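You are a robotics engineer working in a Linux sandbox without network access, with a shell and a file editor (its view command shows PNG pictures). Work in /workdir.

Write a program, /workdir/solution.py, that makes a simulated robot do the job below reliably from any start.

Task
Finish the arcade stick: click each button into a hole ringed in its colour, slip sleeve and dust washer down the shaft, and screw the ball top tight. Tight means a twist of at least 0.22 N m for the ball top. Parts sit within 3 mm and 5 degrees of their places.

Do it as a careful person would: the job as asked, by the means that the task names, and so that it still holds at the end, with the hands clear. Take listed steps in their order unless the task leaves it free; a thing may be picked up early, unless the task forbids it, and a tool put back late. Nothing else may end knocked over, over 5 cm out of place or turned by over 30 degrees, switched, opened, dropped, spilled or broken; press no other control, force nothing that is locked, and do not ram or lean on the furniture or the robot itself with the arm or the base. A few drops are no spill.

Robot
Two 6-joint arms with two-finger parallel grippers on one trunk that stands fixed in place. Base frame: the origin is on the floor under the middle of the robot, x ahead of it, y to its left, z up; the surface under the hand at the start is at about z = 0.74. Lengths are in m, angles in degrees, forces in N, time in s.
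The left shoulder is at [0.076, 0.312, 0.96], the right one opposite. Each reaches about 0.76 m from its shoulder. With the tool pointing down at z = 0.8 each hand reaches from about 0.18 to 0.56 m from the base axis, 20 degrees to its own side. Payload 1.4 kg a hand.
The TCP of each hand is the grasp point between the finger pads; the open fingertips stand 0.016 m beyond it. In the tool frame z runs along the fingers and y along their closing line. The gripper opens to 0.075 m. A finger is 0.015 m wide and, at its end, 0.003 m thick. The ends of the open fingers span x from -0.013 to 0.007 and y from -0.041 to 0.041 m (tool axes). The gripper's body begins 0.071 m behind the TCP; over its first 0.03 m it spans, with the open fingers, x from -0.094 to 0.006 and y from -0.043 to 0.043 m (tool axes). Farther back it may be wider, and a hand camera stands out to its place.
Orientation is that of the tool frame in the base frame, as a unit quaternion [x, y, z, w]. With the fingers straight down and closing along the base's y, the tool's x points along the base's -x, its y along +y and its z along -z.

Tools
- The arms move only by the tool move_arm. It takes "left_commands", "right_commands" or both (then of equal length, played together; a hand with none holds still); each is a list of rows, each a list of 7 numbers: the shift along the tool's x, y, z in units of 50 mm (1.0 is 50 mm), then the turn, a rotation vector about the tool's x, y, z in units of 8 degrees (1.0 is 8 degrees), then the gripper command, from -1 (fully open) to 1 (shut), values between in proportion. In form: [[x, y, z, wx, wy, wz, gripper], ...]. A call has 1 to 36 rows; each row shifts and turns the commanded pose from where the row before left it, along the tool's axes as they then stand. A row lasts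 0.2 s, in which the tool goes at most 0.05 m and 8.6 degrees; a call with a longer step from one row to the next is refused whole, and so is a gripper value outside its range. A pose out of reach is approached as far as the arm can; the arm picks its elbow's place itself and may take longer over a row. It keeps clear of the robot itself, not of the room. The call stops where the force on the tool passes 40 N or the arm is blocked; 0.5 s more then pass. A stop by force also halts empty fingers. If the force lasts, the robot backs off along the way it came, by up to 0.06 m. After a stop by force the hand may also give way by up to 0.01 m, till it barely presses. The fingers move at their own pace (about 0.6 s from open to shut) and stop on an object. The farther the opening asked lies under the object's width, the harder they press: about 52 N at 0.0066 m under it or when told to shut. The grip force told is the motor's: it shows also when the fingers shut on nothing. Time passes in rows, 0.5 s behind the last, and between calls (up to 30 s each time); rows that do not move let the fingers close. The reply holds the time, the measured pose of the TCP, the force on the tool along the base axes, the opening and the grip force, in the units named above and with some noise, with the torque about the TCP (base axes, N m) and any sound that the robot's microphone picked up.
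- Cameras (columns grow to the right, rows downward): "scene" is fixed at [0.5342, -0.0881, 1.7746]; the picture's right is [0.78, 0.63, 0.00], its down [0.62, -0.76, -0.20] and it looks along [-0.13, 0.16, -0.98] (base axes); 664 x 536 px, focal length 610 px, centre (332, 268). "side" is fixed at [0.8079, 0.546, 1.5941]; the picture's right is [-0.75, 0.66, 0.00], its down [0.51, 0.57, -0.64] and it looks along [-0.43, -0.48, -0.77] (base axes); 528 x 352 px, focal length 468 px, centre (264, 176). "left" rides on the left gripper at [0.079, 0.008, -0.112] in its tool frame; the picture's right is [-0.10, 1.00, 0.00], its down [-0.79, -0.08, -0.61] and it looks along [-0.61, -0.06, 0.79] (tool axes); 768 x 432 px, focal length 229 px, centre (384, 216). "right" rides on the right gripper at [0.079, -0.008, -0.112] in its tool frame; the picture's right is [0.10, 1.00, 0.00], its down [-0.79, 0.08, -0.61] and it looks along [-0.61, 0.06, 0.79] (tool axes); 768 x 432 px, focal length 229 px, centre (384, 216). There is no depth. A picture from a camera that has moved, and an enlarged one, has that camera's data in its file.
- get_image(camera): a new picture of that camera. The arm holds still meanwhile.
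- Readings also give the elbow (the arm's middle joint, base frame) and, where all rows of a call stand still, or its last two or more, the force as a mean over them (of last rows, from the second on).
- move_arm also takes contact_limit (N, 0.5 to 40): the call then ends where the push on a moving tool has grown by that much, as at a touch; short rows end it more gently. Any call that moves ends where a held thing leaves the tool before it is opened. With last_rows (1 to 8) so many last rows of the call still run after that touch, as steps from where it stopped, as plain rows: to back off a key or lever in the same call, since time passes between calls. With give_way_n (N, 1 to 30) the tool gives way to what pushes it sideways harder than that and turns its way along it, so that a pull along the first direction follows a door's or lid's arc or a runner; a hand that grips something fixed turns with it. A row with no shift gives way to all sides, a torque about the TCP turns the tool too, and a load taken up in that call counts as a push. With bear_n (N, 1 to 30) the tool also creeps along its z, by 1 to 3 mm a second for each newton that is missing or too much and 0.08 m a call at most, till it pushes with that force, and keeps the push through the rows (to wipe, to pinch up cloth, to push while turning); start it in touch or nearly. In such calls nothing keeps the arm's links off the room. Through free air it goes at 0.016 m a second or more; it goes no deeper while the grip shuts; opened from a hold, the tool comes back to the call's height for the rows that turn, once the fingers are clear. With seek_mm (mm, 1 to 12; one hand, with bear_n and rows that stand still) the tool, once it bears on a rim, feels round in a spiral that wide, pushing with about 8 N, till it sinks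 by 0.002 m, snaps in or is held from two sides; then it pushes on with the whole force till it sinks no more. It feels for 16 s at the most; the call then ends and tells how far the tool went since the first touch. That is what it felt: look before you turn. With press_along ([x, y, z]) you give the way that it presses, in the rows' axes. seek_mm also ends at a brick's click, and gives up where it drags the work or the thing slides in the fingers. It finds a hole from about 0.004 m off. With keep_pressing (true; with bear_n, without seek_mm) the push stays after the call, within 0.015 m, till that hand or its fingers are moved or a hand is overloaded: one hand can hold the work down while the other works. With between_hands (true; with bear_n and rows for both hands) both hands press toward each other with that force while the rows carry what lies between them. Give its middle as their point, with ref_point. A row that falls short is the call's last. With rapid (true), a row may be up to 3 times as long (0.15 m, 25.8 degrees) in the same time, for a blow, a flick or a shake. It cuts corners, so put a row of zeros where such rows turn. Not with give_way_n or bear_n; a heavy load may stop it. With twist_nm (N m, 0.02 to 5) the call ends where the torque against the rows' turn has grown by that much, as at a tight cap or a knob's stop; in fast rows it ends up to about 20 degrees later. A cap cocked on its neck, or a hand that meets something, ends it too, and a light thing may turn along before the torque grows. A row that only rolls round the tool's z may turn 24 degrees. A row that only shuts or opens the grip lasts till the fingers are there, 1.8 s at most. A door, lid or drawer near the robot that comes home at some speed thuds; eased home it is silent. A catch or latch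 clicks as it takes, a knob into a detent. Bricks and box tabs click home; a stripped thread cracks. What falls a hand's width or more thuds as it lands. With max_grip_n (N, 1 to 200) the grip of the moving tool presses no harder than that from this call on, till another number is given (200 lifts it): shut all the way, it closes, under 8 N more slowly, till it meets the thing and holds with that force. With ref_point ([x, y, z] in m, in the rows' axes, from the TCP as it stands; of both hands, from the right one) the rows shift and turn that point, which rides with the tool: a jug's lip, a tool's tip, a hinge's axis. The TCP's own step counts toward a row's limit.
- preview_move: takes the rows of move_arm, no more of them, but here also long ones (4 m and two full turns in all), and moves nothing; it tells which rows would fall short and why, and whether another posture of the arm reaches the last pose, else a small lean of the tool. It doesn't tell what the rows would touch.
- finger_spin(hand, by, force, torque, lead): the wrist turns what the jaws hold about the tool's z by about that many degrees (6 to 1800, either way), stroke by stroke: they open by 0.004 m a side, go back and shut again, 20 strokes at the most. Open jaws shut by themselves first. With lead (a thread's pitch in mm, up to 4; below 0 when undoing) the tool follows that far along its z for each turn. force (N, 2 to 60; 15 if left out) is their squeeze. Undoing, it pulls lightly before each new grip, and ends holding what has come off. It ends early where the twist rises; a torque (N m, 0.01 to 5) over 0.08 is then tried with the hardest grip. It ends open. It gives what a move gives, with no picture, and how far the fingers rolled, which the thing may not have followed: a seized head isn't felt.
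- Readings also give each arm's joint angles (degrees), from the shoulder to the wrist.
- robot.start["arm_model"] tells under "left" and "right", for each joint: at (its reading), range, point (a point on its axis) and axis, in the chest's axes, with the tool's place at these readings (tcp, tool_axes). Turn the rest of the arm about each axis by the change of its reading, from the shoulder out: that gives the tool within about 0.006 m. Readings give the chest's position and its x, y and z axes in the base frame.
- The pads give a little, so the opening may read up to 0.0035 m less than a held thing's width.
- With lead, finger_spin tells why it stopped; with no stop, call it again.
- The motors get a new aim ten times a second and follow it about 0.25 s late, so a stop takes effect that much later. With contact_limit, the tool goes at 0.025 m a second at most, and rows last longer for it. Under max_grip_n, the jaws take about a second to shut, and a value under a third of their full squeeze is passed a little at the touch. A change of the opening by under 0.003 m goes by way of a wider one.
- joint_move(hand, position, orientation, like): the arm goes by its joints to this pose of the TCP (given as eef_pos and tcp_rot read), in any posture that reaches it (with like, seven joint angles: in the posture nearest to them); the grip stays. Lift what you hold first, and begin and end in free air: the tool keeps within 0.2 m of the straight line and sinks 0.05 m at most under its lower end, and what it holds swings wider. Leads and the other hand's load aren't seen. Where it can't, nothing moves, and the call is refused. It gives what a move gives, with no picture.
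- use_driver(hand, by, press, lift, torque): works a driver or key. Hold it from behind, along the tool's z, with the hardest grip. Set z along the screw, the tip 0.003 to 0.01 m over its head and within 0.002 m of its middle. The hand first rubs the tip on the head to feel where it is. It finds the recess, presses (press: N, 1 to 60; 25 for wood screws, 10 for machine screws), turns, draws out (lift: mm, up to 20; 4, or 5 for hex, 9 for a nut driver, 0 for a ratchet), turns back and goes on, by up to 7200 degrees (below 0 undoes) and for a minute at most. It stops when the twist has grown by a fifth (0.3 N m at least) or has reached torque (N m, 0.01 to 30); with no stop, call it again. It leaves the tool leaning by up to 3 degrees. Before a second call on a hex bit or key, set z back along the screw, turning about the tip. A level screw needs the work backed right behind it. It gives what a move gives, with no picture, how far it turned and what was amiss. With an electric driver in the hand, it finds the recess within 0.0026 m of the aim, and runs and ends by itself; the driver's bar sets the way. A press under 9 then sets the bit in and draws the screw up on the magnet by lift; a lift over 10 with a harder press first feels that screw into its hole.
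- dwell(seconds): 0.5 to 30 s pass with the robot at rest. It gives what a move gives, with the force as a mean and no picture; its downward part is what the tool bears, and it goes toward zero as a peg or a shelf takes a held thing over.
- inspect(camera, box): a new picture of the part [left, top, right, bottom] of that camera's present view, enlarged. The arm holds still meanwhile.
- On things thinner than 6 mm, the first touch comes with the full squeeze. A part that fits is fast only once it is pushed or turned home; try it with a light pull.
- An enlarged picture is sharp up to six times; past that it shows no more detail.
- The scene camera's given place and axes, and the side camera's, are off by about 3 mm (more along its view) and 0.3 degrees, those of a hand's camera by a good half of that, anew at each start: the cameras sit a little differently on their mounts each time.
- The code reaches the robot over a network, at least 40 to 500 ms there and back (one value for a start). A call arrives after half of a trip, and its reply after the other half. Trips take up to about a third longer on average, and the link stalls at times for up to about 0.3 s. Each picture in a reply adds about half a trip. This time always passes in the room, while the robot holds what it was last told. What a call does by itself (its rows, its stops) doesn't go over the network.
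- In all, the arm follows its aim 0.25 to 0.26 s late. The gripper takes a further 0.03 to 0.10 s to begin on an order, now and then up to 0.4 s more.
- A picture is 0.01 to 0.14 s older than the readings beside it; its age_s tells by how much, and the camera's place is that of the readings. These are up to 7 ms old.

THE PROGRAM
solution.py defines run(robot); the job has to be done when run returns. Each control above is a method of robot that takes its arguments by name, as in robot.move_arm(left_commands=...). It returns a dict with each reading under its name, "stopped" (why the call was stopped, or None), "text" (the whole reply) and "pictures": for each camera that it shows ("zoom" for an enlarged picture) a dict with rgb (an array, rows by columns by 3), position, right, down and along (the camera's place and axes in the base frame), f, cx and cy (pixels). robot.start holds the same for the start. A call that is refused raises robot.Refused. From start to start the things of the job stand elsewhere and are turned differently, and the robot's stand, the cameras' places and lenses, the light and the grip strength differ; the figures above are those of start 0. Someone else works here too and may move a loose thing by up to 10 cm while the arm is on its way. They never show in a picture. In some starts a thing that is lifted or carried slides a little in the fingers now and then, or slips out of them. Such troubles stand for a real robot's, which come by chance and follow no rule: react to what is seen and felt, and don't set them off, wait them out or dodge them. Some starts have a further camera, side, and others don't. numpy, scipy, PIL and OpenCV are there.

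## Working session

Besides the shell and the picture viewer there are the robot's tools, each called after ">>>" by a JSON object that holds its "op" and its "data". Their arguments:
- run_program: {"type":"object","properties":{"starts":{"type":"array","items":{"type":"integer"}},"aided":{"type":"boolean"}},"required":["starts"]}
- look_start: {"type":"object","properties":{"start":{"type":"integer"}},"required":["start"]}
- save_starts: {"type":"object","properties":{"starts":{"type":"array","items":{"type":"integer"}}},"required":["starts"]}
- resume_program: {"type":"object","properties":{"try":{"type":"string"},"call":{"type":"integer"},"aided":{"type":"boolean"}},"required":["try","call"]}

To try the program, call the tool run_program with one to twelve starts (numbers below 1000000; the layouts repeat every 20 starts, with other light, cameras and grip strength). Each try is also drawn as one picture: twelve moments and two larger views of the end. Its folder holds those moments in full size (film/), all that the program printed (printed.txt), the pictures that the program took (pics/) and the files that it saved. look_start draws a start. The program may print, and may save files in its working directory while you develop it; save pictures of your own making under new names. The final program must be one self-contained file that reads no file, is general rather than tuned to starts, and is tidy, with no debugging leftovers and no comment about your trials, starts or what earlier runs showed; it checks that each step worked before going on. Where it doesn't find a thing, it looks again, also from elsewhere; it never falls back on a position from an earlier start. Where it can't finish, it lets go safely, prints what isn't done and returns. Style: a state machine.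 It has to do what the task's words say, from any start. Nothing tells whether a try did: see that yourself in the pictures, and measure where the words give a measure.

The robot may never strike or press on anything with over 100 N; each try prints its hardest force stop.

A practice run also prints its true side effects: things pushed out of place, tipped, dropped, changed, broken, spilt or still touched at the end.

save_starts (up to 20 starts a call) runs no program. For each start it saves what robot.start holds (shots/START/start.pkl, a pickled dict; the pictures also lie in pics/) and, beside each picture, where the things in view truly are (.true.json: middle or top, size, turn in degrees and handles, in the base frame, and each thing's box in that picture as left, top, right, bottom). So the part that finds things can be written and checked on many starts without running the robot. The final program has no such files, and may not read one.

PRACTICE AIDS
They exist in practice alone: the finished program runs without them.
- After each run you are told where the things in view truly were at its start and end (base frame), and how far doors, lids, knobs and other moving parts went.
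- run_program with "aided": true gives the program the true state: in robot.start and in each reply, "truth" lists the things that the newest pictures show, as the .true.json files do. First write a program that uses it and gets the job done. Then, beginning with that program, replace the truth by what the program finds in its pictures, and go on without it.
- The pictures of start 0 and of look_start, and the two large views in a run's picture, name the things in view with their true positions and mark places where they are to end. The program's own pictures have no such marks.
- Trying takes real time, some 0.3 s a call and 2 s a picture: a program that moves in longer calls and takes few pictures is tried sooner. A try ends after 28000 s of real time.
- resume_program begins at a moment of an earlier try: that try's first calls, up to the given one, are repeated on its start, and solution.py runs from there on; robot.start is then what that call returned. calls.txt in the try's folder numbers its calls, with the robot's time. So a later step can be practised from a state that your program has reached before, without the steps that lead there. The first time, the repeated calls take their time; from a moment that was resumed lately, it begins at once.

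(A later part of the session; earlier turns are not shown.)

View /tmp/m0.png

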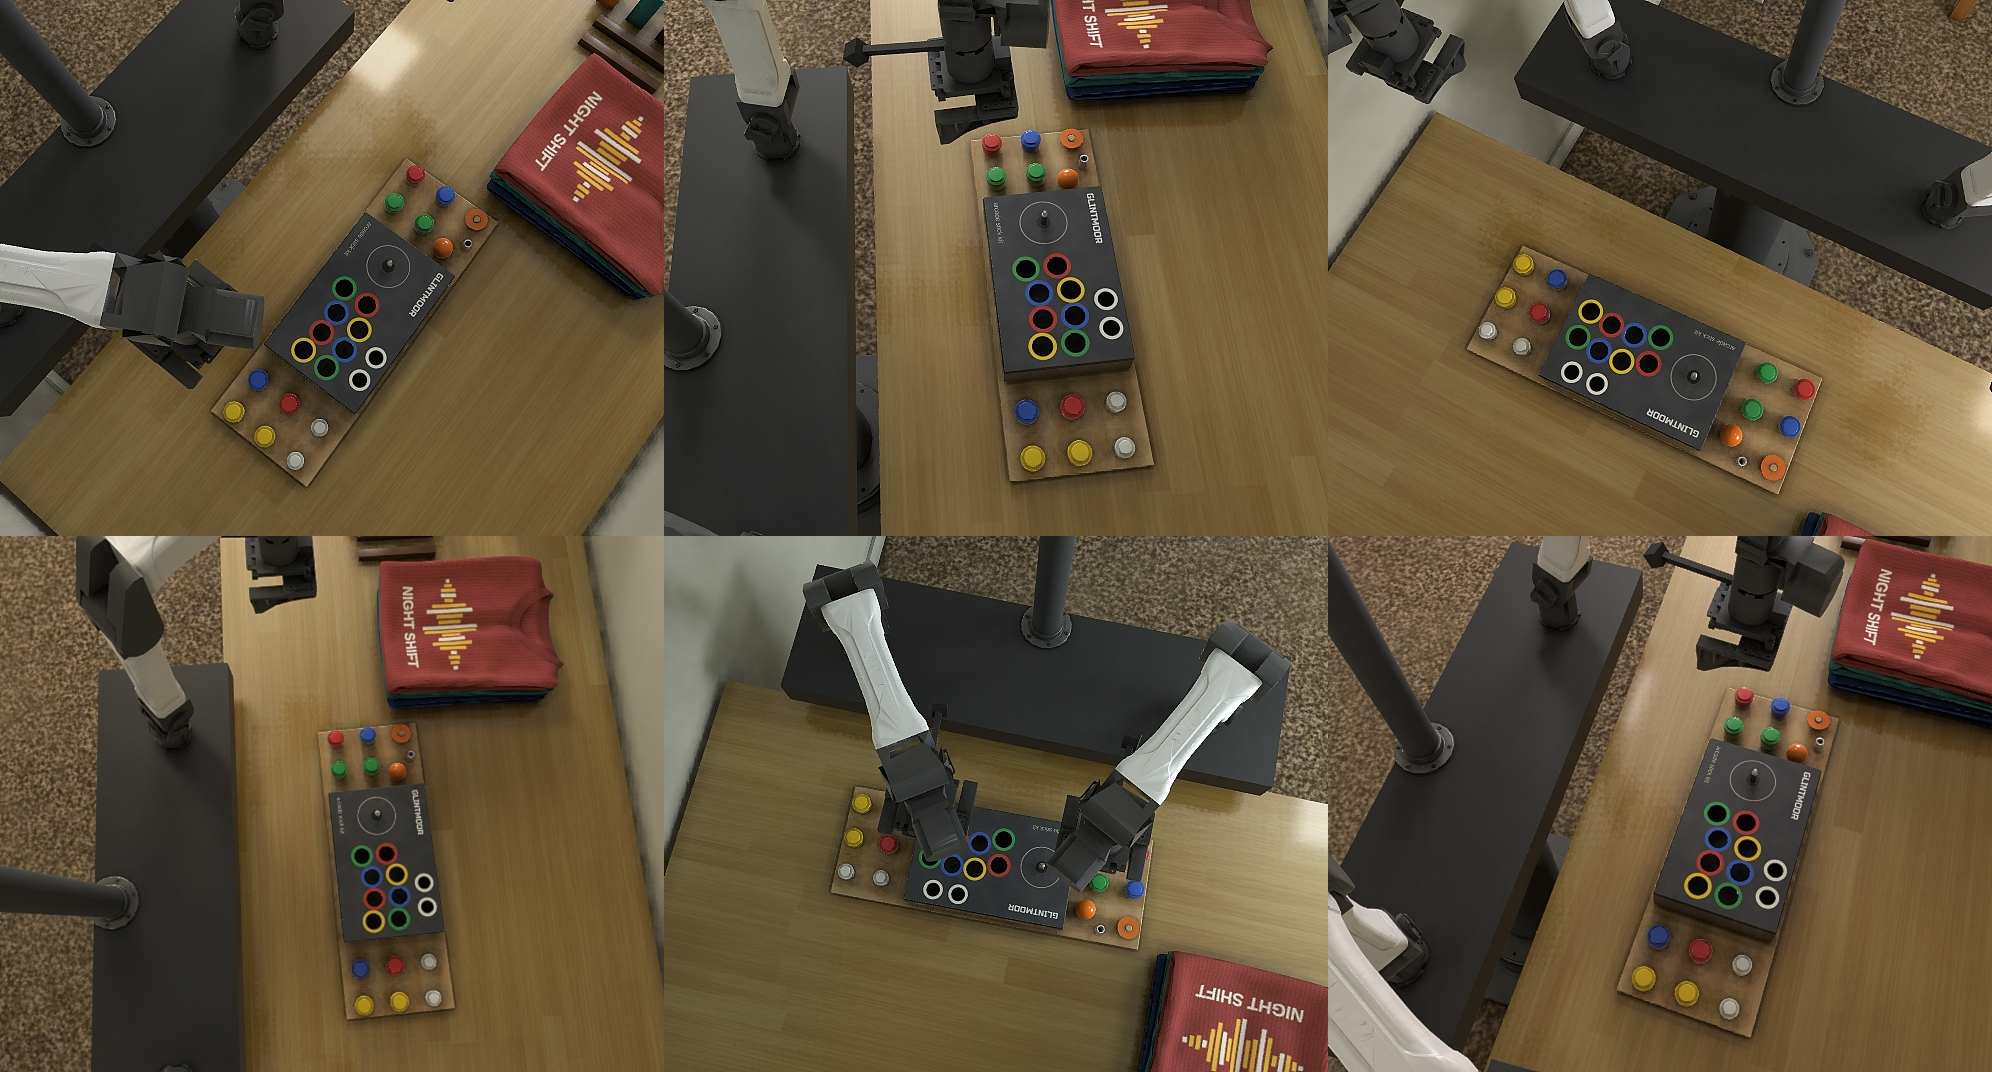

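View /tmp/m1.png

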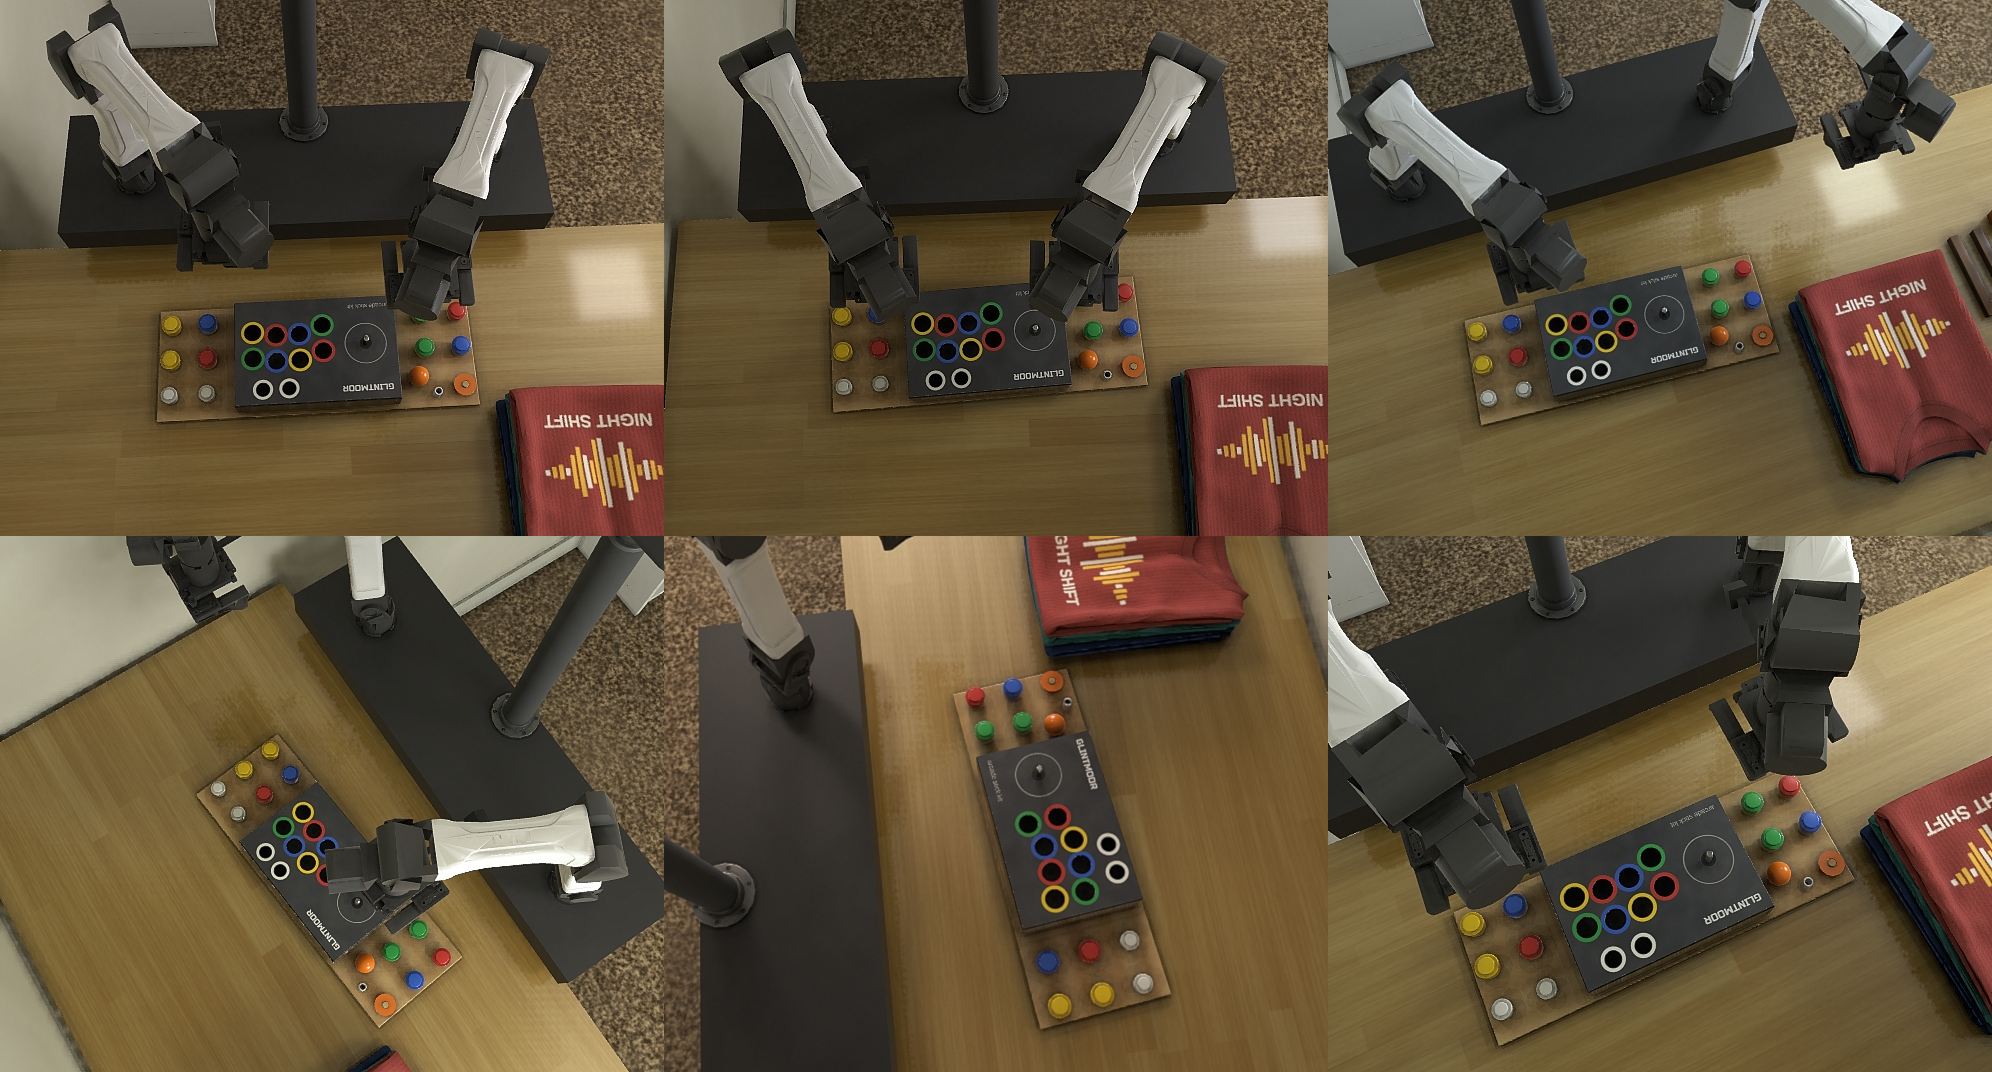

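View /tmp/m2.png

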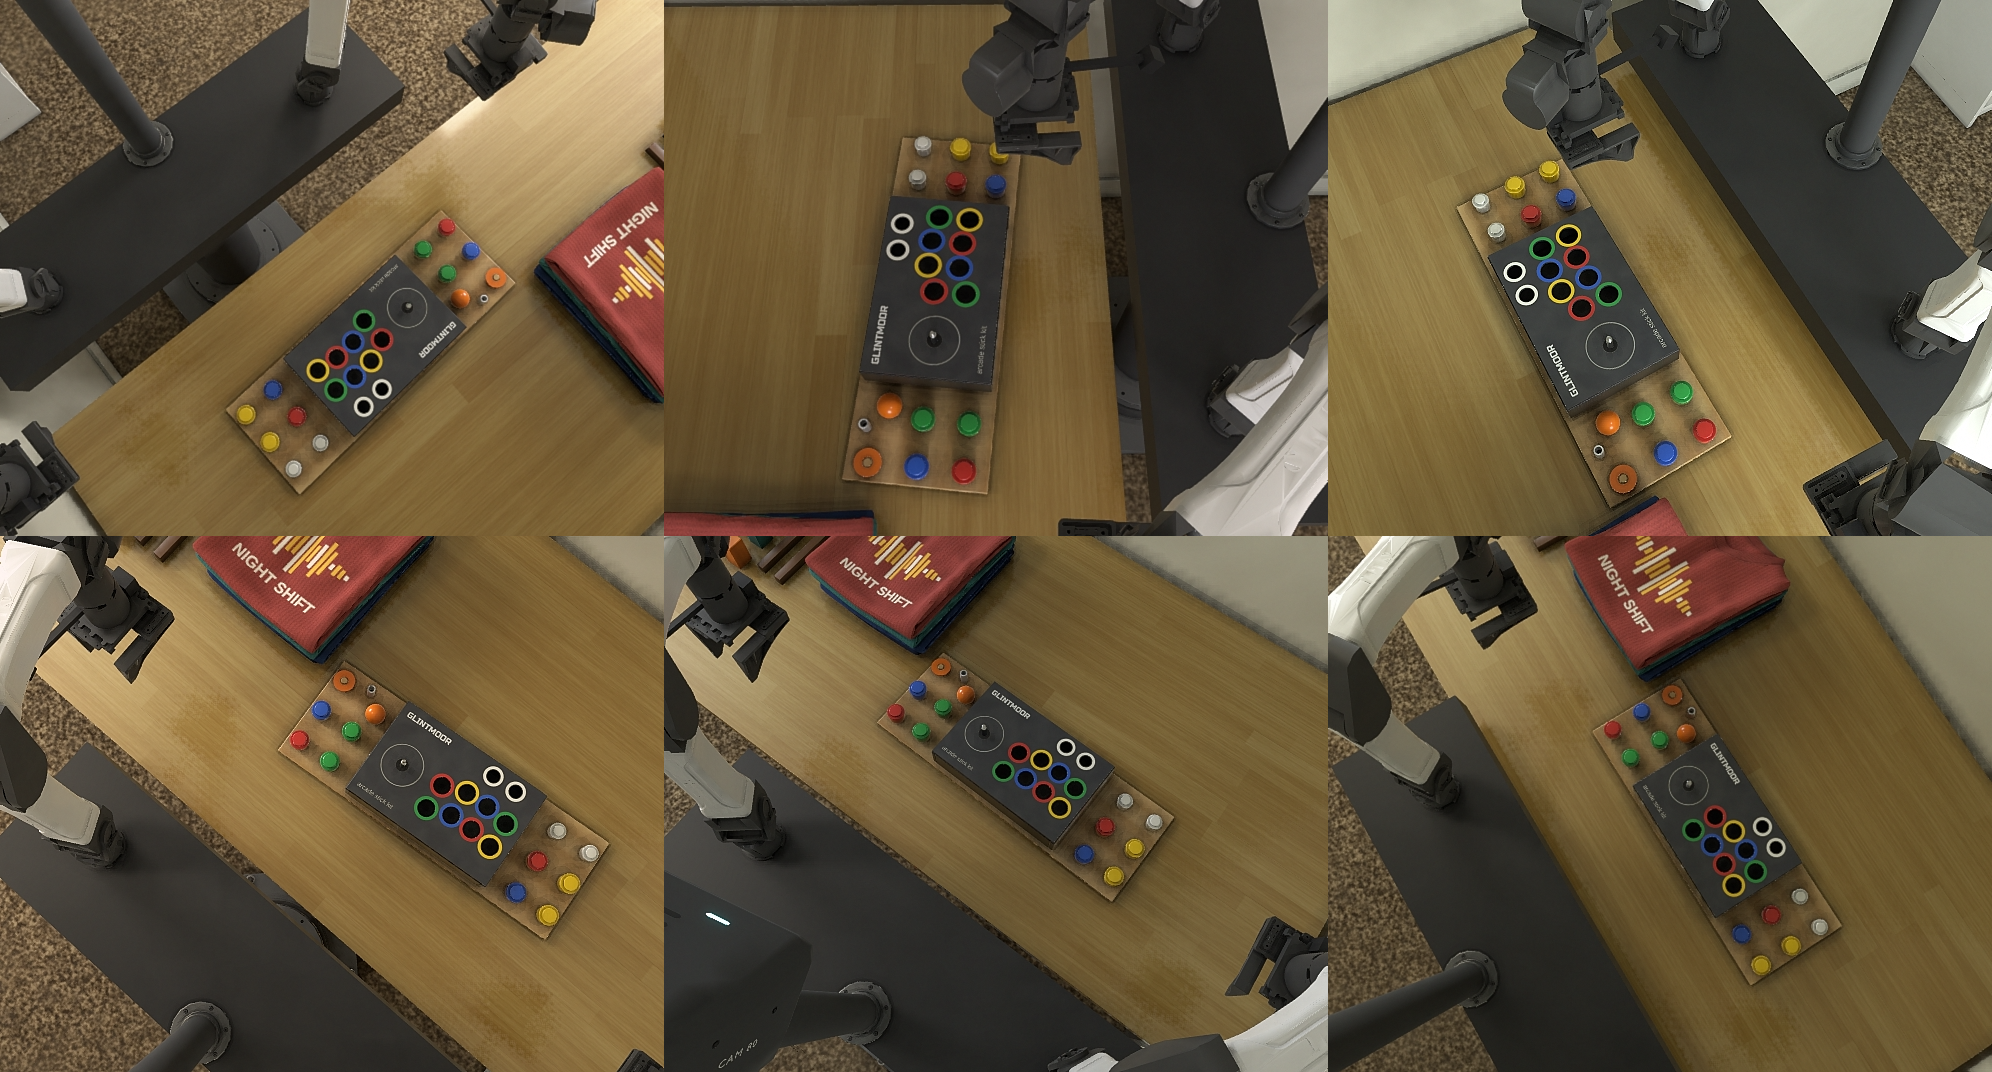

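>>> {"op": "look_start", "data": {"start": 2}}

```text
time: 0.0
left_eef_pos: [0.2703, 0.4545, 0.9813]
left_tcp_rot: [-0.002, 1.0, 0.006, 0.0]
left_contact_force: [-0.2, 0.5, -0.1]
left_torque: [0.01, -0.01, -0.04]
left_grip_width: 0.0751
left_finger_force: 0.0
left_joint angles: [-30.9, 5.2, 0.0, 98.9, 75.6, 90.7, -30.7]
left_elbow: [0.0998, 0.3211, 1.2225]
right_eef_pos: [0.2547, -0.4739, 1.0276]
right_tcp_rot: [0.0, 1.0, -0.008, 0.0]
right_contact_force: [0.0, -0.4, -0.3]
right_torque: [0.02, 0.0, -0.01]
right_grip_width: 0.075
right_finger_force: 0.1
right_joint angles: [-35.7, 5.4, 0.0, 88.0, 86.0, 90.7, -35.6]
right_elbow: [0.0979, -0.3257, 1.2232]
chest position: [-0.0, -0.0001, 0.9598]
chest axes: [[1.0, 0.0, 0.0], [0.0, 1.0, 0.0], [0.0, 0.0, 1.0]]
pictures: runs/002_start2/pics/000_scene.png, runs/002_start2/pics/000_right.png, runs/002_start2/pics/000_left.png, runs/002_start2/pics/000_side.png
```

View /workdir/runs/002_start2/pics/000_scene.png

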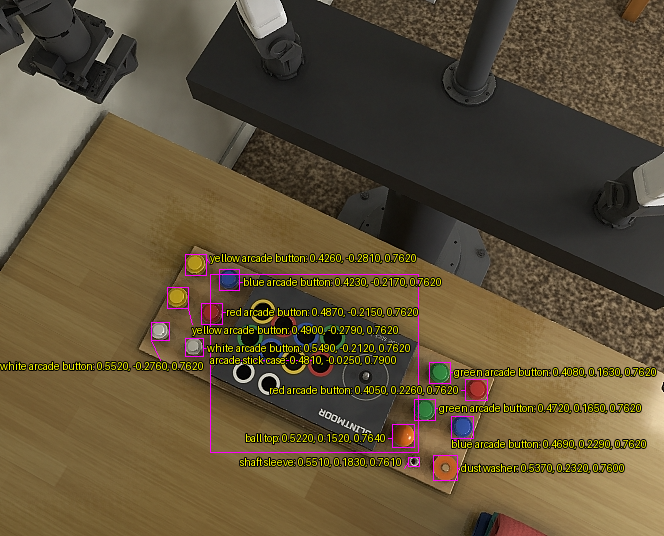

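```bash
cd /workdir; ls -R runs | head -30; python3 -c "
import cv2,scipy,numpy,PIL;print(cv2.__version__,scipy.__version__,numpy.__version__,PIL.__version__)"; python3 -c "import matplotlib; print(matplotlib.__version__)"
```

```text
runs:
002_start2

runs/002_start2:
pics

runs/002_start2/pics:
000_left.json
000_left.png
000_right.json
000_right.png
000_scene.json
000_scene.png
000_side.json
000_side.png
4.12.0 1.16.1 2.3.5 12.3.0Traceback (most recent call last):
  File "<string>", line 1, in <module>
    import matplotlib; print(matplotlib.__version__)
    ^^^^^^^^^^^^^^^^^
ModuleNotFoundError: No module named 'matplotlib'
```

```bash
cd /workdir; cat > solution.py <<'EOF'
import numpy as np, pickle, os
from scipy.spatial.transform import Rotation as Rot
def proj(c,p):
    d=np.array(p)-c['position']; z=d@c['along']
    return np.array([c['cx']+c['f']*(d@c['right'])/z, c['cy']+c['f']*(d@c['down'])/z])
def run(robot):
    print(os.getcwd(), [m for m in dir(robot) if not m.startswith('_')])
    s=robot.start
    print(s['truth'] if 'truth' in s else None)
    log=[]
    T={t['name']:t for t in s['truth']} if isinstance(s['truth'],list) else None
    case=np.array(T['arcade stick case']['centre'])
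    for cam in ('scene','side'):
        c=s['pictures'][cam]
        for off,hw in (([0.06,0.21,-0.03],0.07),([0,0.085,0.01],0.07),([0,-0.05,0.0],0.1),([0,-0.22,-0.03],0.1)):
            p=case+off; u=proj(c,p); w=hw*c['f']/((p-c['position'])@c['along'])
            r=robot.inspect(camera=cam,box=[int(u[0]-w),int(u[1]-w),int(u[0]+w),int(u[1]+w)])
            log.append(r)
            print(r['text']); print({k:{a:(b.shape if a=='rgb' else b) for a,b in v.items()} for k,v in r['pictures'].items()})
    st={h:(np.array(s[h+'_eef_pos']),Rot.from_quat(s[h+'_tcp_rot'])) for h in('left','right')}
    def go(h,p,R,g=-1):
        p0,R0=st[h]; n=int(max(np.linalg.norm(p-p0)/0.03,(R0.inv()*R).magnitude()/np.radians(7),1))+1
        rows=[];w=(R0.inv()*R).as_rotvec()/n;Rc=R0
        for i in range(n):
            rows.append(list(Rc.inv().apply((p-p0)/n)/0.05)+list(np.degrees(w)/8)+[g]); Rc=Rc*Rot.from_rotvec(w)
        rows+=[[0,0,0,0,0,0,g]]*2
        r=robot.move_arm(**{h+'_commands':rows}); st[h]=(p,R)
        print('GO',h,p,R.as_quat()); print(r['text']); print(list(r['pictures']))
        log.append(r); return r
    D=Rot.from_quat([0,1,0,0])
    go('left',case+[0.0,0.2,0.08],D)
    go('left',case+[0.06,0.22,0.04],D)
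    r=robot.inspect(camera='left',box=[284,130,484,330]);log.append(r)
    print({k:{a:(b.shape if a=='rgb' else b) for a,b in v.items()} for k,v in r['pictures'].items()})
    go('left',case+[0.06,0.22,0.09],D)
    go('left',case+[0.0,0.085,0.09],D)
    r=robot.inspect(camera='left',box=[284,130,484,330]);log.append(r)
    go('left',case+[-0.1,0.3,0.12],D)
    go('right',case+[0,-0.2,0.08],D)
    go('right',case+[0,-0.2,0.02],D)
    go('right',case+[0,-0.2,0.06],D)
    go('right',case+[0,-0.05,0.06],D)
    go('right',case+[0,-0.05,0.06],D,0.1)
    go('right',case+[0,-0.05,0.06],D,1)
    r=robot.get_image(camera='right');log.append(r);print(r['text'])
    pickle.dump(log,open('log.pkl','wb'))
EOF
```

```text
(no output)
```

>>> {"op": "run_program", "data": {"starts": [2], "aided": true}}

```text
start 2: the program ran to its end; ended at 28 s after 22 calls; force stops 0; side effects: none; picture: runs/003_start2/film.png
truly, at the start (base frame, m): arcade stick case middle [0.481, -0.025, 0.79], turned -88.0 degrees; shaft sleeve middle [0.551, 0.183, 0.761], turned 92.0 degrees; dust washer middle [0.537, 0.232, 0.76], turned 92.0 degrees; red arcade button middle [0.487, -0.215, 0.762], turned 92.0 degrees; green arcade button middle [0.408, 0.163, 0.762], turned 92.0 degrees; yellow arcade button middle [0.426, -0.281, 0.762], turned 92.0 degrees; blue arcade button middle [0.469, 0.229, 0.762], turned 92.0 degrees; blue arcade button middle [0.423, -0.217, 0.762], turned 92.0 degrees; red arcade button middle [0.405, 0.226, 0.762], turned 92.0 degrees; green arcade button middle [0.472, 0.165, 0.762], turned 92.0 degrees; yellow arcade button middle [0.49, -0.279, 0.762], turned 92.0 degrees; white arcade button middle [0.549, -0.212, 0.762], turned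 92.0 degrees; white arcade button middle [0.552, -0.276, 0.762], turned 92.0 degrees; ball top middle [0.522, 0.152, 0.764], turned 92.0 degrees
truly, at the end (base frame, m): arcade stick case middle [0.481, -0.025, 0.79], turned -88.0 degrees; shaft sleeve middle [0.551, 0.183, 0.761], turned 92.0 degrees; dust washer middle [0.537, 0.232, 0.76], turned 92.0 degrees; red arcade button middle [0.487, -0.215, 0.762], turned 92.0 degrees; green arcade button middle [0.408, 0.163, 0.762], turned 92.0 degrees; yellow arcade button middle [0.426, -0.281, 0.762], turned 92.0 degrees; blue arcade button middle [0.469, 0.229, 0.762], turned 92.0 degrees; blue arcade button middle [0.423, -0.217, 0.762], turned 92.0 degrees; red arcade button middle [0.405, 0.226, 0.762], turned 92.0 degrees; green arcade button middle [0.472, 0.165, 0.762], turned 92.0 degrees; yellow arcade button middle [0.49, -0.279, 0.762], turned 92.0 degrees; white arcade button middle [0.549, -0.212, 0.762], turned 92.0 degrees; white arcade button middle [0.552, -0.276, 0.762], turned 92.0 degrees; ball top middle [0.522, 0.152, 0.764], turned 92.0 degrees; kit board middle [0.481, -0.025, 0.751], turned -88.0 degrees; red t-shirt middle [0.727, 0.453, 0.809], its own corners (two of the hem, then the upper outer ends) [[0.885, 0.494, 0.798], [0.883, 0.403, 0.8], [0.78, 0.352, 0.809], [0.784, 0.552, 0.808]], the middle of its top edge [0.907, 0.449, 0.785], 28% lying open
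torque: [0.07, -0.02, -0.03]
left_grip_width: 0.0751
left_finger_force: 0.1
left_joint angles: [5.2, 20.8, 0.0, 102.8, 56.3, 90.7, 5.2]
left_elbow: [0.1722, 0.2886, 1.2078]
right_eef_pos: [0.5107, -0.0578, 0.8625]
right_tcp_rot: [-0.002, 0.997, 0.039, 0.072]
right_contact_force: [-3.4, -2.6, -1.4]
right_mean force: [-5.9, -2.35, -1.45]
right_torque: [0.2, -0.38, 0.02]
right_grip_width: 0.075
right_finger_force: 0.1
right_joint angles: [26.0, 66.5, 0.0, 28.0, 76.1, 89.6, 25.8]
right_elbow: [0.2942, -0.1855, 1.0665]
right joints allow a turn about the tool's z of: [90.0, -150.0]
chest position: [-0.0, -0.0001, 0.9598]
chest axes: [[1.0, 0.0, 0.0], [0.0, 1.0, 0.0], [0.0, 0.0, 1.0]]
[]
GO right [ 0.481 -0.075  0.85 ] [0. 1. 0. 0.]
time: 25.3
left_eef_pos: [0.3661, 0.2701, 0.8807]
left_tcp_rot: [0.0, 1.0, 0.006, 0.001]
left_contact_force: [0.6, 0.1, 1.0]
left_mean force: [0.98, -0.27, 0.19]
left_torque: [0.08, 0.02, -0.01]
left_grip_width: 0.0751
left_finger_force: 0.2
left_joint angles: [5.2, 20.8, 0.0, 102.8, 56.3, 90.7, 5.2]
left_elbow: [0.1722, 0.2886, 1.2078]
right_eef_pos: [0.5062, -0.0612, 0.8346]
right_tcp_rot: [0.0, 0.998, 0.026, 0.05]
right_contact_force: [-1.7, -2.7, -2.9]
right_mean force: [-2.54, -1.24, -2.11]
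right_torque: [0.21, -0.41, 0.03]
right_grip_width: 0.0336
right_finger_force: 0.0
right_joint angles: [25.9, 69.5, 0.0, 28.4, 75.6, 89.8, 26.0]
right_elbow: [0.297, -0.1853, 1.0531]
right joints allow a turn about the tool's z of: [90.0, -150.0]
chest position: [-0.0, -0.0001, 0.9598]
chest axes: [[1.0, 0.0, 0.0], [0.0, 1.0, 0.0], [0.0, 0.0, 1.0]]
[]
GO right [ 0.481 -0.075  0.85 ] [0. 1. 0. 0.]
time: 27.1
left_eef_pos: [0.366, 0.2701, 0.8807]
left_tcp_rot: [0.0, 1.0, 0.006, 0.001]
left_contact_force: [0.6, -0.9, 0.1]
left_mean force: [1.14, -0.18, 0.13]
left_torque: [0.04, 0.01, 0.03]
left_grip_width: 0.0751
left_finger_force: 0.1
left_joint angles: [5.2, 20.8, 0.0, 102.8, 56.3, 90.7, 5.2]
left_elbow: [0.1722, 0.2886, 1.2078]
right_eef_pos: [0.5191, -0.0552, 0.851]
right_tcp_rot: [0.001, 0.996, 0.041, 0.082]
right_contact_force: [-6.0, -1.4, -2.9]
right_mean force: [-5.62, -2.56, -2.14]
right_torque: [0.3, -0.54, 0.01]
right_grip_width: 0.0003
right_finger_force: 39.8
right_joint angles: [25.9, 68.6, 0.0, 26.6, 74.4, 89.8, 26.0]
right_elbow: [0.2988, -0.1846, 1.056]
right joints allow a turn about the tool's z of: [90.0, -150.0]
chest position: [-0.0, -0.0001, 0.9598]
chest axes: [[1.0, 0.0, 0.0], [0.0, 1.0, 0.0], [0.0, 0.0, 1.0]]
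[]
taken
```

```bash
cd /workdir; ls -R runs/003_start2; cat runs/003_start2/calls.txt | cut -c1-200; grep -v "^left_\|^chest\|^right_" runs/003_start2/printed.txt | cut -c1-400 | head -60; python3 -c "
import pickle
for r in pickle.load(open('runs/003_start2/log.pkl','rb')):
    print(r['time'],r['stopped'],r['left_eef_pos'],r['left_tcp_rot'],r['right_eef_pos'],r['right_tcp_rot'],r['left_contact_force'],r['right_contact_force'])
"
```

```text
runs/003_start2:
calls.txt
film
film.png
log.pkl
pics
printed.txt
solution.py

runs/003_start2/film:
00_0s.png
01_0s.png
02_6s.png
03_6s.png
04_14s.png
05_14s.png
06_20s.png
07_20s.png
08_25s.png
09_25s.png
10_28s.png
11_28s.png

runs/003_start2/pics:
000_left.json
000_left.png
000_right.json
000_right.png
000_scene.json
000_scene.png
000_side.json
000_side.png
001_zoom.json
001_zoom.png
002_zoom.json
002_zoom.png
003_zoom.json
003_zoom.png
004_zoom.json
004_zoom.png
005_zoom.json
005_zoom.png
006_zoom.json
006_zoom.png
007_zoom.json
007_zoom.png
008_zoom.json
008_zoom.png
012_zoom.json
012_zoom.png
015_zoom.json
015_zoom.png
026_right.json
026_right.png
1 0.2 s inspect
2 0.5 s inspect
3 0.9 s inspect
4 1.2 s inspect
5 1.6 s inspect
6 1.9 s inspect
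7 2.3 s inspect
8 2.6 s inspect
9 6.5 s move_arm
10 7.8 s move_arm
11 8.0 s inspect
12 9.1 s move_arm
13 11.2 s move_arm
14 11.4 s inspect
15 14.3 s move_arm
16 18.1 s move_arm
17 19.6 s move_arm
18 21.2 s move_arm
19 23.5 s move_arm
20 25.3 s move_arm
21 27.1 s move_arm
22 27.3 s get_image
/workdir/runs/003_start2 ['Refused', 'start']
[{'name': 'arcade stick case', 'centre': [0.481, -0.025, 0.79], 'size': [0.28, 0.185, 0.084], 'yaw': -88.0, 'tilt': 0, 'foot_top_z': [0.748, 0.832]}, {'name': 'shaft sleeve', 'centre': [0.551, 0.183, 0.761], 'size': [0.014, 0.014, 0.026], 'yaw': 92.0, 'tilt': 0, 'foot_top_z': [0.748, 0.774]}, {'name': 'dust washer', 'centre': [0.537, 0.232, 0.76], 'size': [0.038, 0.038, 0.002], 'yaw': 92.0, 'tilt'
6.02 times; it has an f, cx and cy of its own
{'zoom': {'position': array([0.6294, 0.0756, 1.8506]), 'right': array([-0.4474,  0.8943,  0.    ]), 'down': array([ 0.8539,  0.4271, -0.2973]), 'along': array([-0.2659, -0.133 , -0.9548]), 'f': 4042.3, 'cx': -195.0, 'cy': -867.2, 'age_s': 0.04, 'rgb': (536, 664, 3)}}
6.02 times; it has an f, cx and cy of its own
{'zoom': {'position': array([0.6294, 0.0756, 1.8506]), 'right': array([-0.4474,  0.8943,  0.    ]), 'down': array([ 0.8539,  0.4271, -0.2973]), 'along': array([-0.2659, -0.133 , -0.9548]), 'f': 4042.3, 'cx': 133.3, 'cy': -421.6, 'age_s': 0.068, 'rgb': (536, 664, 3)}}
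4.29 times; it has an f, cx and cy of its own
{'zoom': {'position': array([0.6294, 0.0756, 1.8506]), 'right': array([-0.4474,  0.8943,  0.    ]), 'down': array([ 0.8539,  0.4271, -0.2973]), 'along': array([-0.2659, -0.133 , -0.9548]), 'f': 2878.1, 'cx': 518.5, 'cy': -64.3, 'age_s': 0.05, 'rgb': (536, 664, 3)}}
4.50 times; it has an f, cx and cy of its own
{'zoom': {'position': array([0.6294, 0.0756, 1.8506]), 'right': array([-0.4474,  0.8943,  0.    ]), 'down': array([ 0.8539,  0.4271, -0.2973]), 'along': array([-0.2659, -0.133 , -0.9548]), 'f': 3023.3, 'cx': 926.6, 'cy': 108.1, 'age_s': 0.058, 'rgb': (536, 664, 3)}}
6.77 times; it has an f, cx and cy of its own
{'zoom': {'position': array([0.7064, 0.7556, 1.9391]), 'right': array([-0.9108,  0.4128,  0.    ]), 'down': array([ 0.3318,  0.732 , -0.595 ]), 'along': array([-0.2457, -0.542 , -0.8037]), 'f': 3273.3, 'cx': 480.6, 'cy': -399.4, 'age_s': 0.089, 'rgb': (352, 528, 3)}}
7.04 times; it has an f, cx and cy of its own
{'zoom': {'position': array([0.7064, 0.7556, 1.9391]), 'right': array([-0.9108,  0.4128,  0.    ]), 'down': array([ 0.3318,  0.732 , -0.595 ]), 'along': array([-0.2457, -0.542 , -0.8037]), 'f': 3404.2, 'cx': 475.2, 'cy': -56.3, 'age_s': 0.097, 'rgb': (352, 528, 3)}}
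5.18 times; it has an f, cx and cy of its own
{'zoom': {'position': array([0.7064, 0.7556, 1.9391]), 'right': array([-0.9108,  0.4128,  0.    ]), 'down': array([ 0.3318,  0.732 , -0.595 ]), 'along': array([-0.2457, -0.542 , -0.8037]), 'f': 2503.1, 'cx': 507.3, 'cy': 176.0, 'age_s': 0.048, 'rgb': (352, 528, 3)}}
5.59 times; it has an f, cx and cy of its own
{'zoom': {'position': array([0.7064, 0.7556, 1.9391]), 'right': array([-0.9108,  0.4128,  0.    ]), 'down': array([ 0.3318,  0.732 , -0.595 ]), 'along': array([-0.2457, -0.542 , -0.8037]), 'f': 2701.8, 'cx': 630.0, 'cy': 363.2, 'age_s': 0.056, 'rgb': (352, 528, 3)}}
GO left [0.481 0.175 0.87 ] [0. 1. 0. 0.]
time: 6.5
left joints allow a turn about the tool's z of: [140.0, -100.0]
[]
GO left [0.541 0.195 0.83 ] [0. 1. 0. 0.]
time: 7.8
left hand out of reach, approached as far as the arm can: row 3 (row 3: joint 4 at its end (1 is at the shoulder); short by 0.016 m and 0.0 degrees)
left joints allow a turn about the tool's z of: [130.0, -100.0]
[]
{'zoom': {'position': array([0.4487, 0.1967, 0.9541]), 'right': array([ 0.0951,  0.9955, -0.003 ]), 'down': array([ 0.777 , -0.0723,  0.6254]), 'along': array([ 0.6223, -0.0618, -0.7804]), 'f': 495.2, 'cx': 384.0, 'cy': 185.8, 'age_s': 0.053, 'rgb': (432, 768, 3)}}
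GO left [0.541 0.195 0.88 ] [0. 1. 0. 0.]
time: 9.1
left hand out of reach, approached as far as the arm can: row 1 (row 1: joint 4 at its end (1 is at the shoulder); short by 0.009 m and 0.0 degrees)
left joints allow a turn about the tool's z of: [130.0, -100.0]
[]
GO left [0.481 0.06  0.88 ] [0. 1. 0. 0.]
time: 11.2
left joints allow a turn about the tool's z of: [150.0, -90.0]
[]
GO left [0.381 0.275 0.91 ] [0. 1. 0. 0.]
time: 14.3
left joints allow a turn about the tool's z of: [130.0, -110.0]
[]
GO right [ 0.481 -0.225  0.87 ] [0. 1. 0. 0.]
time: 18.1
right joints allow a turn about the tool's z of: [110.0, -130.0]
[]
GO right [ 0.481 -0.225  0.81 ] [0. 1. 0. 0.]
time: 19.6
right joints allow a turn about the tool's z of: [110.0, -130.0]
[]
GO right [ 0.481 -0.225  0.85 ] [0. 1. 0. 0.]
time: 21.2
right joints allow a turn about the tool's z of: [110.0, -130.0]
[]
GO right [ 0.481 -0.075  0.85 ] [0. 1. 0. 0.]
time: 23.5
right joints allow a turn about the tool's z of: [90.0, -150.0]
[]
GO right [ 0.481 -0.075  0.85 ] [0. 1. 0. 0.]
time: 25.3
right joints allow a turn about the tool's z of: [90.0, -150.0]Traceback (most recent call last):
  File "<string>", line 4, in <module>
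    print(r['time'],r['stopped'],r['left_eef_pos'],r['left_tcp_rot'],r['right_eef_pos'],r['right_tcp_rot'],r['left_contact_force'],r['right_contact_force'])
          ~^^^^^^^^
KeyError: 'time'
```

View /workdir/runs/003_start2/film.png

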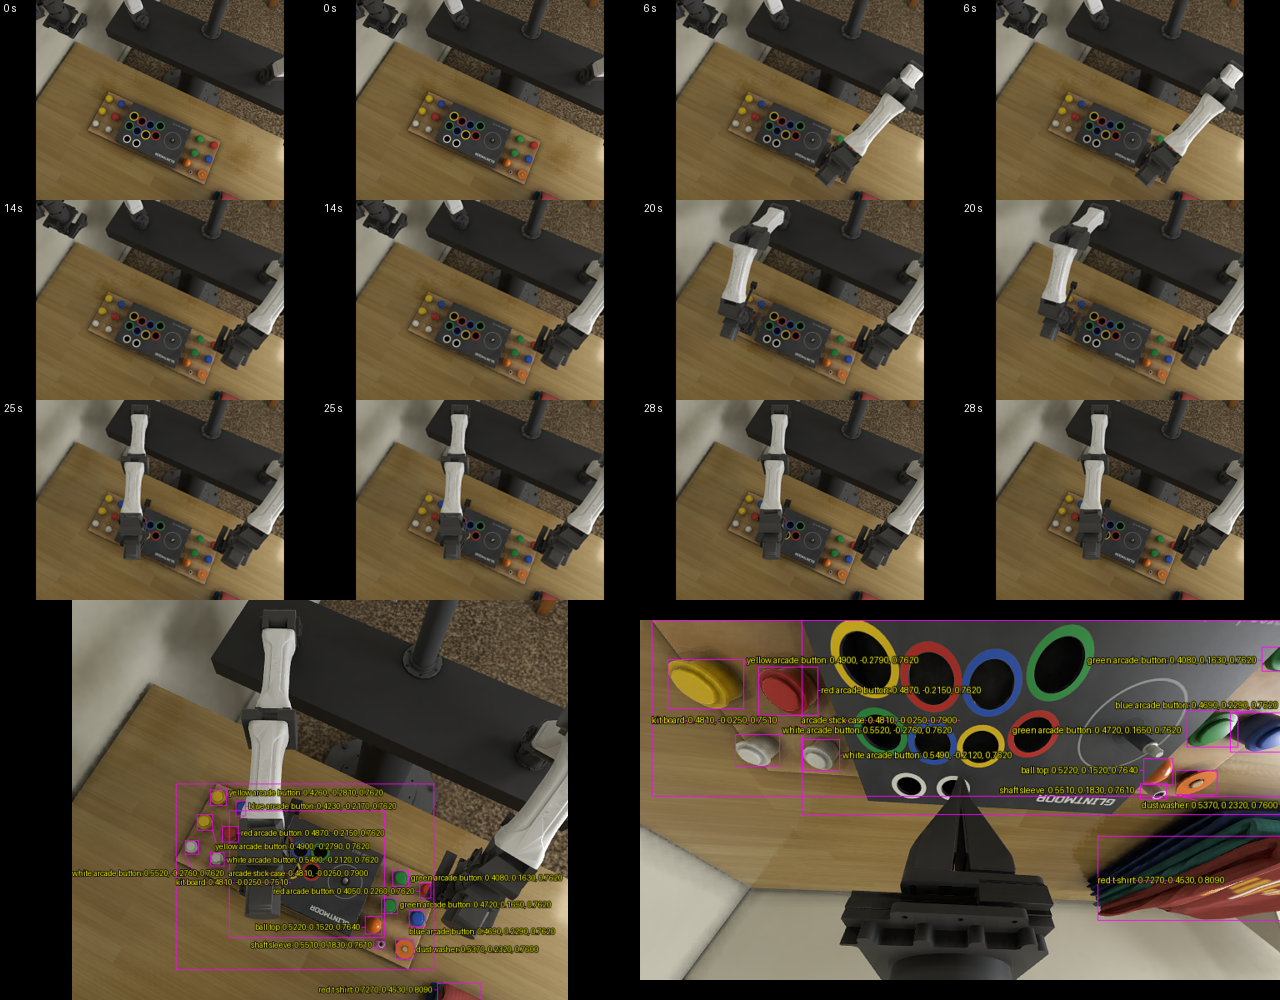

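```bash
cd /workdir; python3 -c "
import pickle
for r in pickle.load(open('runs/003_start2/log.pkl','rb')):
    if 'time' in r: print(r['time'],r['stopped'],r['left_eef_pos'],r['left_tcp_rot'],r['right_eef_pos'],r['right_tcp_rot'],r['left_contact_force'],r['right_contact_force'],r['right_joint angles'])
    else: k=list(r)
print(k)
"
cat > mont.py <<'EOF'
import sys
from PIL import Image
def mont(files,out,cols=2,scale=1):
    ims=[Image.open(f).convert('RGB') if isinstance(f,str) else Image.fromarray(f) for f in files]
    ims=[i.resize((int(i.width*scale),int(i.height*scale)),Image.LANCZOS) for i in ims]
    w=max(i.width for i in ims);h=max(i.height for i in ims)
    M=Image.new('RGB',(w*cols,h*((len(ims)+cols-1)//cols)))
    for j,i in enumerate(ims): M.paste(i,(w*(j%cols),h*(j//cols)))
    M.save(out)
if __name__=='__main__':
    mont(sys.argv[4:],sys.argv[1],int(sys.argv[2]),float(sys.argv[3]))
EOF
cd runs/003_start2/pics; python3 /workdir/mont.py /tmp/a.png 2 1 00[1-4]_zoom.png;  python3 /workdir/mont.py /tmp/b.png 2 1 00[5-8]_zoom.png 012_zoom.png 015_zoom.png 026_right.png
```

```text
6.5 None [0.4802, 0.1742, 0.8709] [0.001, 1.0, -0.002, 0.002] [0.2548, -0.474, 1.0276] [0.0, 1.0, -0.008, 0.0] [-1.6, -0.3, -0.7] [-0.6, -0.1, -0.4] [-35.7, 5.4, 0.0, 88.0, 86.0, 90.7, -35.6]
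7.8 None [0.5291, 0.1882, 0.8433] [-0.002, 1.0, -0.003, 0.009] [0.2548, -0.474, 1.0276] [0.0, 1.0, -0.008, 0.0] [0.1, 0.4, -0.2] [-0.9, -0.1, -0.2] [-35.7, 5.4, 0.0, 88.0, 86.0, 90.7, -35.6]
9.1 None [0.5231, 0.1897, 0.8481] [0.001, 1.0, 0.0, -0.002] [0.2548, -0.474, 1.0276] [0.0, 1.0, -0.008, 0.0] [1.8, -1.1, -0.6] [-0.3, -0.6, -0.2] [-35.7, 5.4, 0.0, 88.0, 86.0, 90.7, -35.6]
11.2 None [0.4666, 0.0557, 0.8569] [0.004, 1.0, 0.002, 0.012] [0.2548, -0.474, 1.0276] [0.0, 1.0, -0.008, 0.0] [-1.3, 0.8, -0.1] [-0.5, -0.4, 0.3] [-35.7, 5.4, 0.0, 88.0, 86.0, 90.7, -35.6]
14.3 None [0.3663, 0.2701, 0.8807] [0.0, 1.0, 0.006, 0.001] [0.2548, -0.474, 1.0276] [0.0, 1.0, -0.008, 0.0] [1.6, -0.6, 0.0] [0.2, 0.3, -0.2] [-35.7, 5.4, 0.0, 88.0, 86.0, 90.7, -35.6]
18.1 None [0.3662, 0.27, 0.8807] [0.0, 1.0, 0.006, 0.001] [0.482, -0.2259, 0.8725] [0.0, 1.0, 0.002, 0.003] [1.1, 0.2, 0.1] [-6.0, -1.5, -1.1] [9.0, 48.7, 0.0, 59.8, 71.0, 89.9, 9.0]
19.6 None [0.3662, 0.2701, 0.8807] [0.0, 1.0, 0.006, 0.001] [0.4812, -0.225, 0.8121] [0.0, 1.0, 0.002, 0.003] [1.5, 0.0, 0.3] [-4.1, -1.5, 0.4] [9.1, 51.9, 0.0, 68.1, 59.7, 89.8, 9.1]
21.2 None [0.3661, 0.2701, 0.8807] [0.0, 1.0, 0.006, 0.001] [0.4797, -0.2257, 0.8464] [0.0, 1.0, 0.001, -0.004] [1.6, -0.9, -0.4] [0.4, -0.4, -0.1] [9.0, 50.3, 0.0, 63.1, 67.1, 89.8, 9.1]
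23.5 None [0.3661, 0.27, 0.8807] [0.0, 1.0, 0.006, 0.001] [0.5107, -0.0578, 0.8625] [-0.002, 0.997, 0.039, 0.072] [0.5, -0.8, -0.2] [-3.4, -2.6, -1.4] [26.0, 66.5, 0.0, 28.0, 76.1, 89.6, 25.8]
25.3 None [0.3661, 0.2701, 0.8807] [0.0, 1.0, 0.006, 0.001] [0.5062, -0.0612, 0.8346] [0.0, 0.998, 0.026, 0.05] [0.6, 0.1, 1.0] [-1.7, -2.7, -2.9] [25.9, 69.5, 0.0, 28.4, 75.6, 89.8, 26.0]
27.1 None [0.366, 0.2701, 0.8807] [0.0, 1.0, 0.006, 0.001] [0.5191, -0.0552, 0.851] [0.001, 0.996, 0.041, 0.082] [0.6, -0.9, 0.1] [-6.0, -1.4, -2.9] [25.9, 68.6, 0.0, 26.6, 74.4, 89.8, 26.0]
['stopped', 'text', 'taken', 'truth', 'pictures']
```

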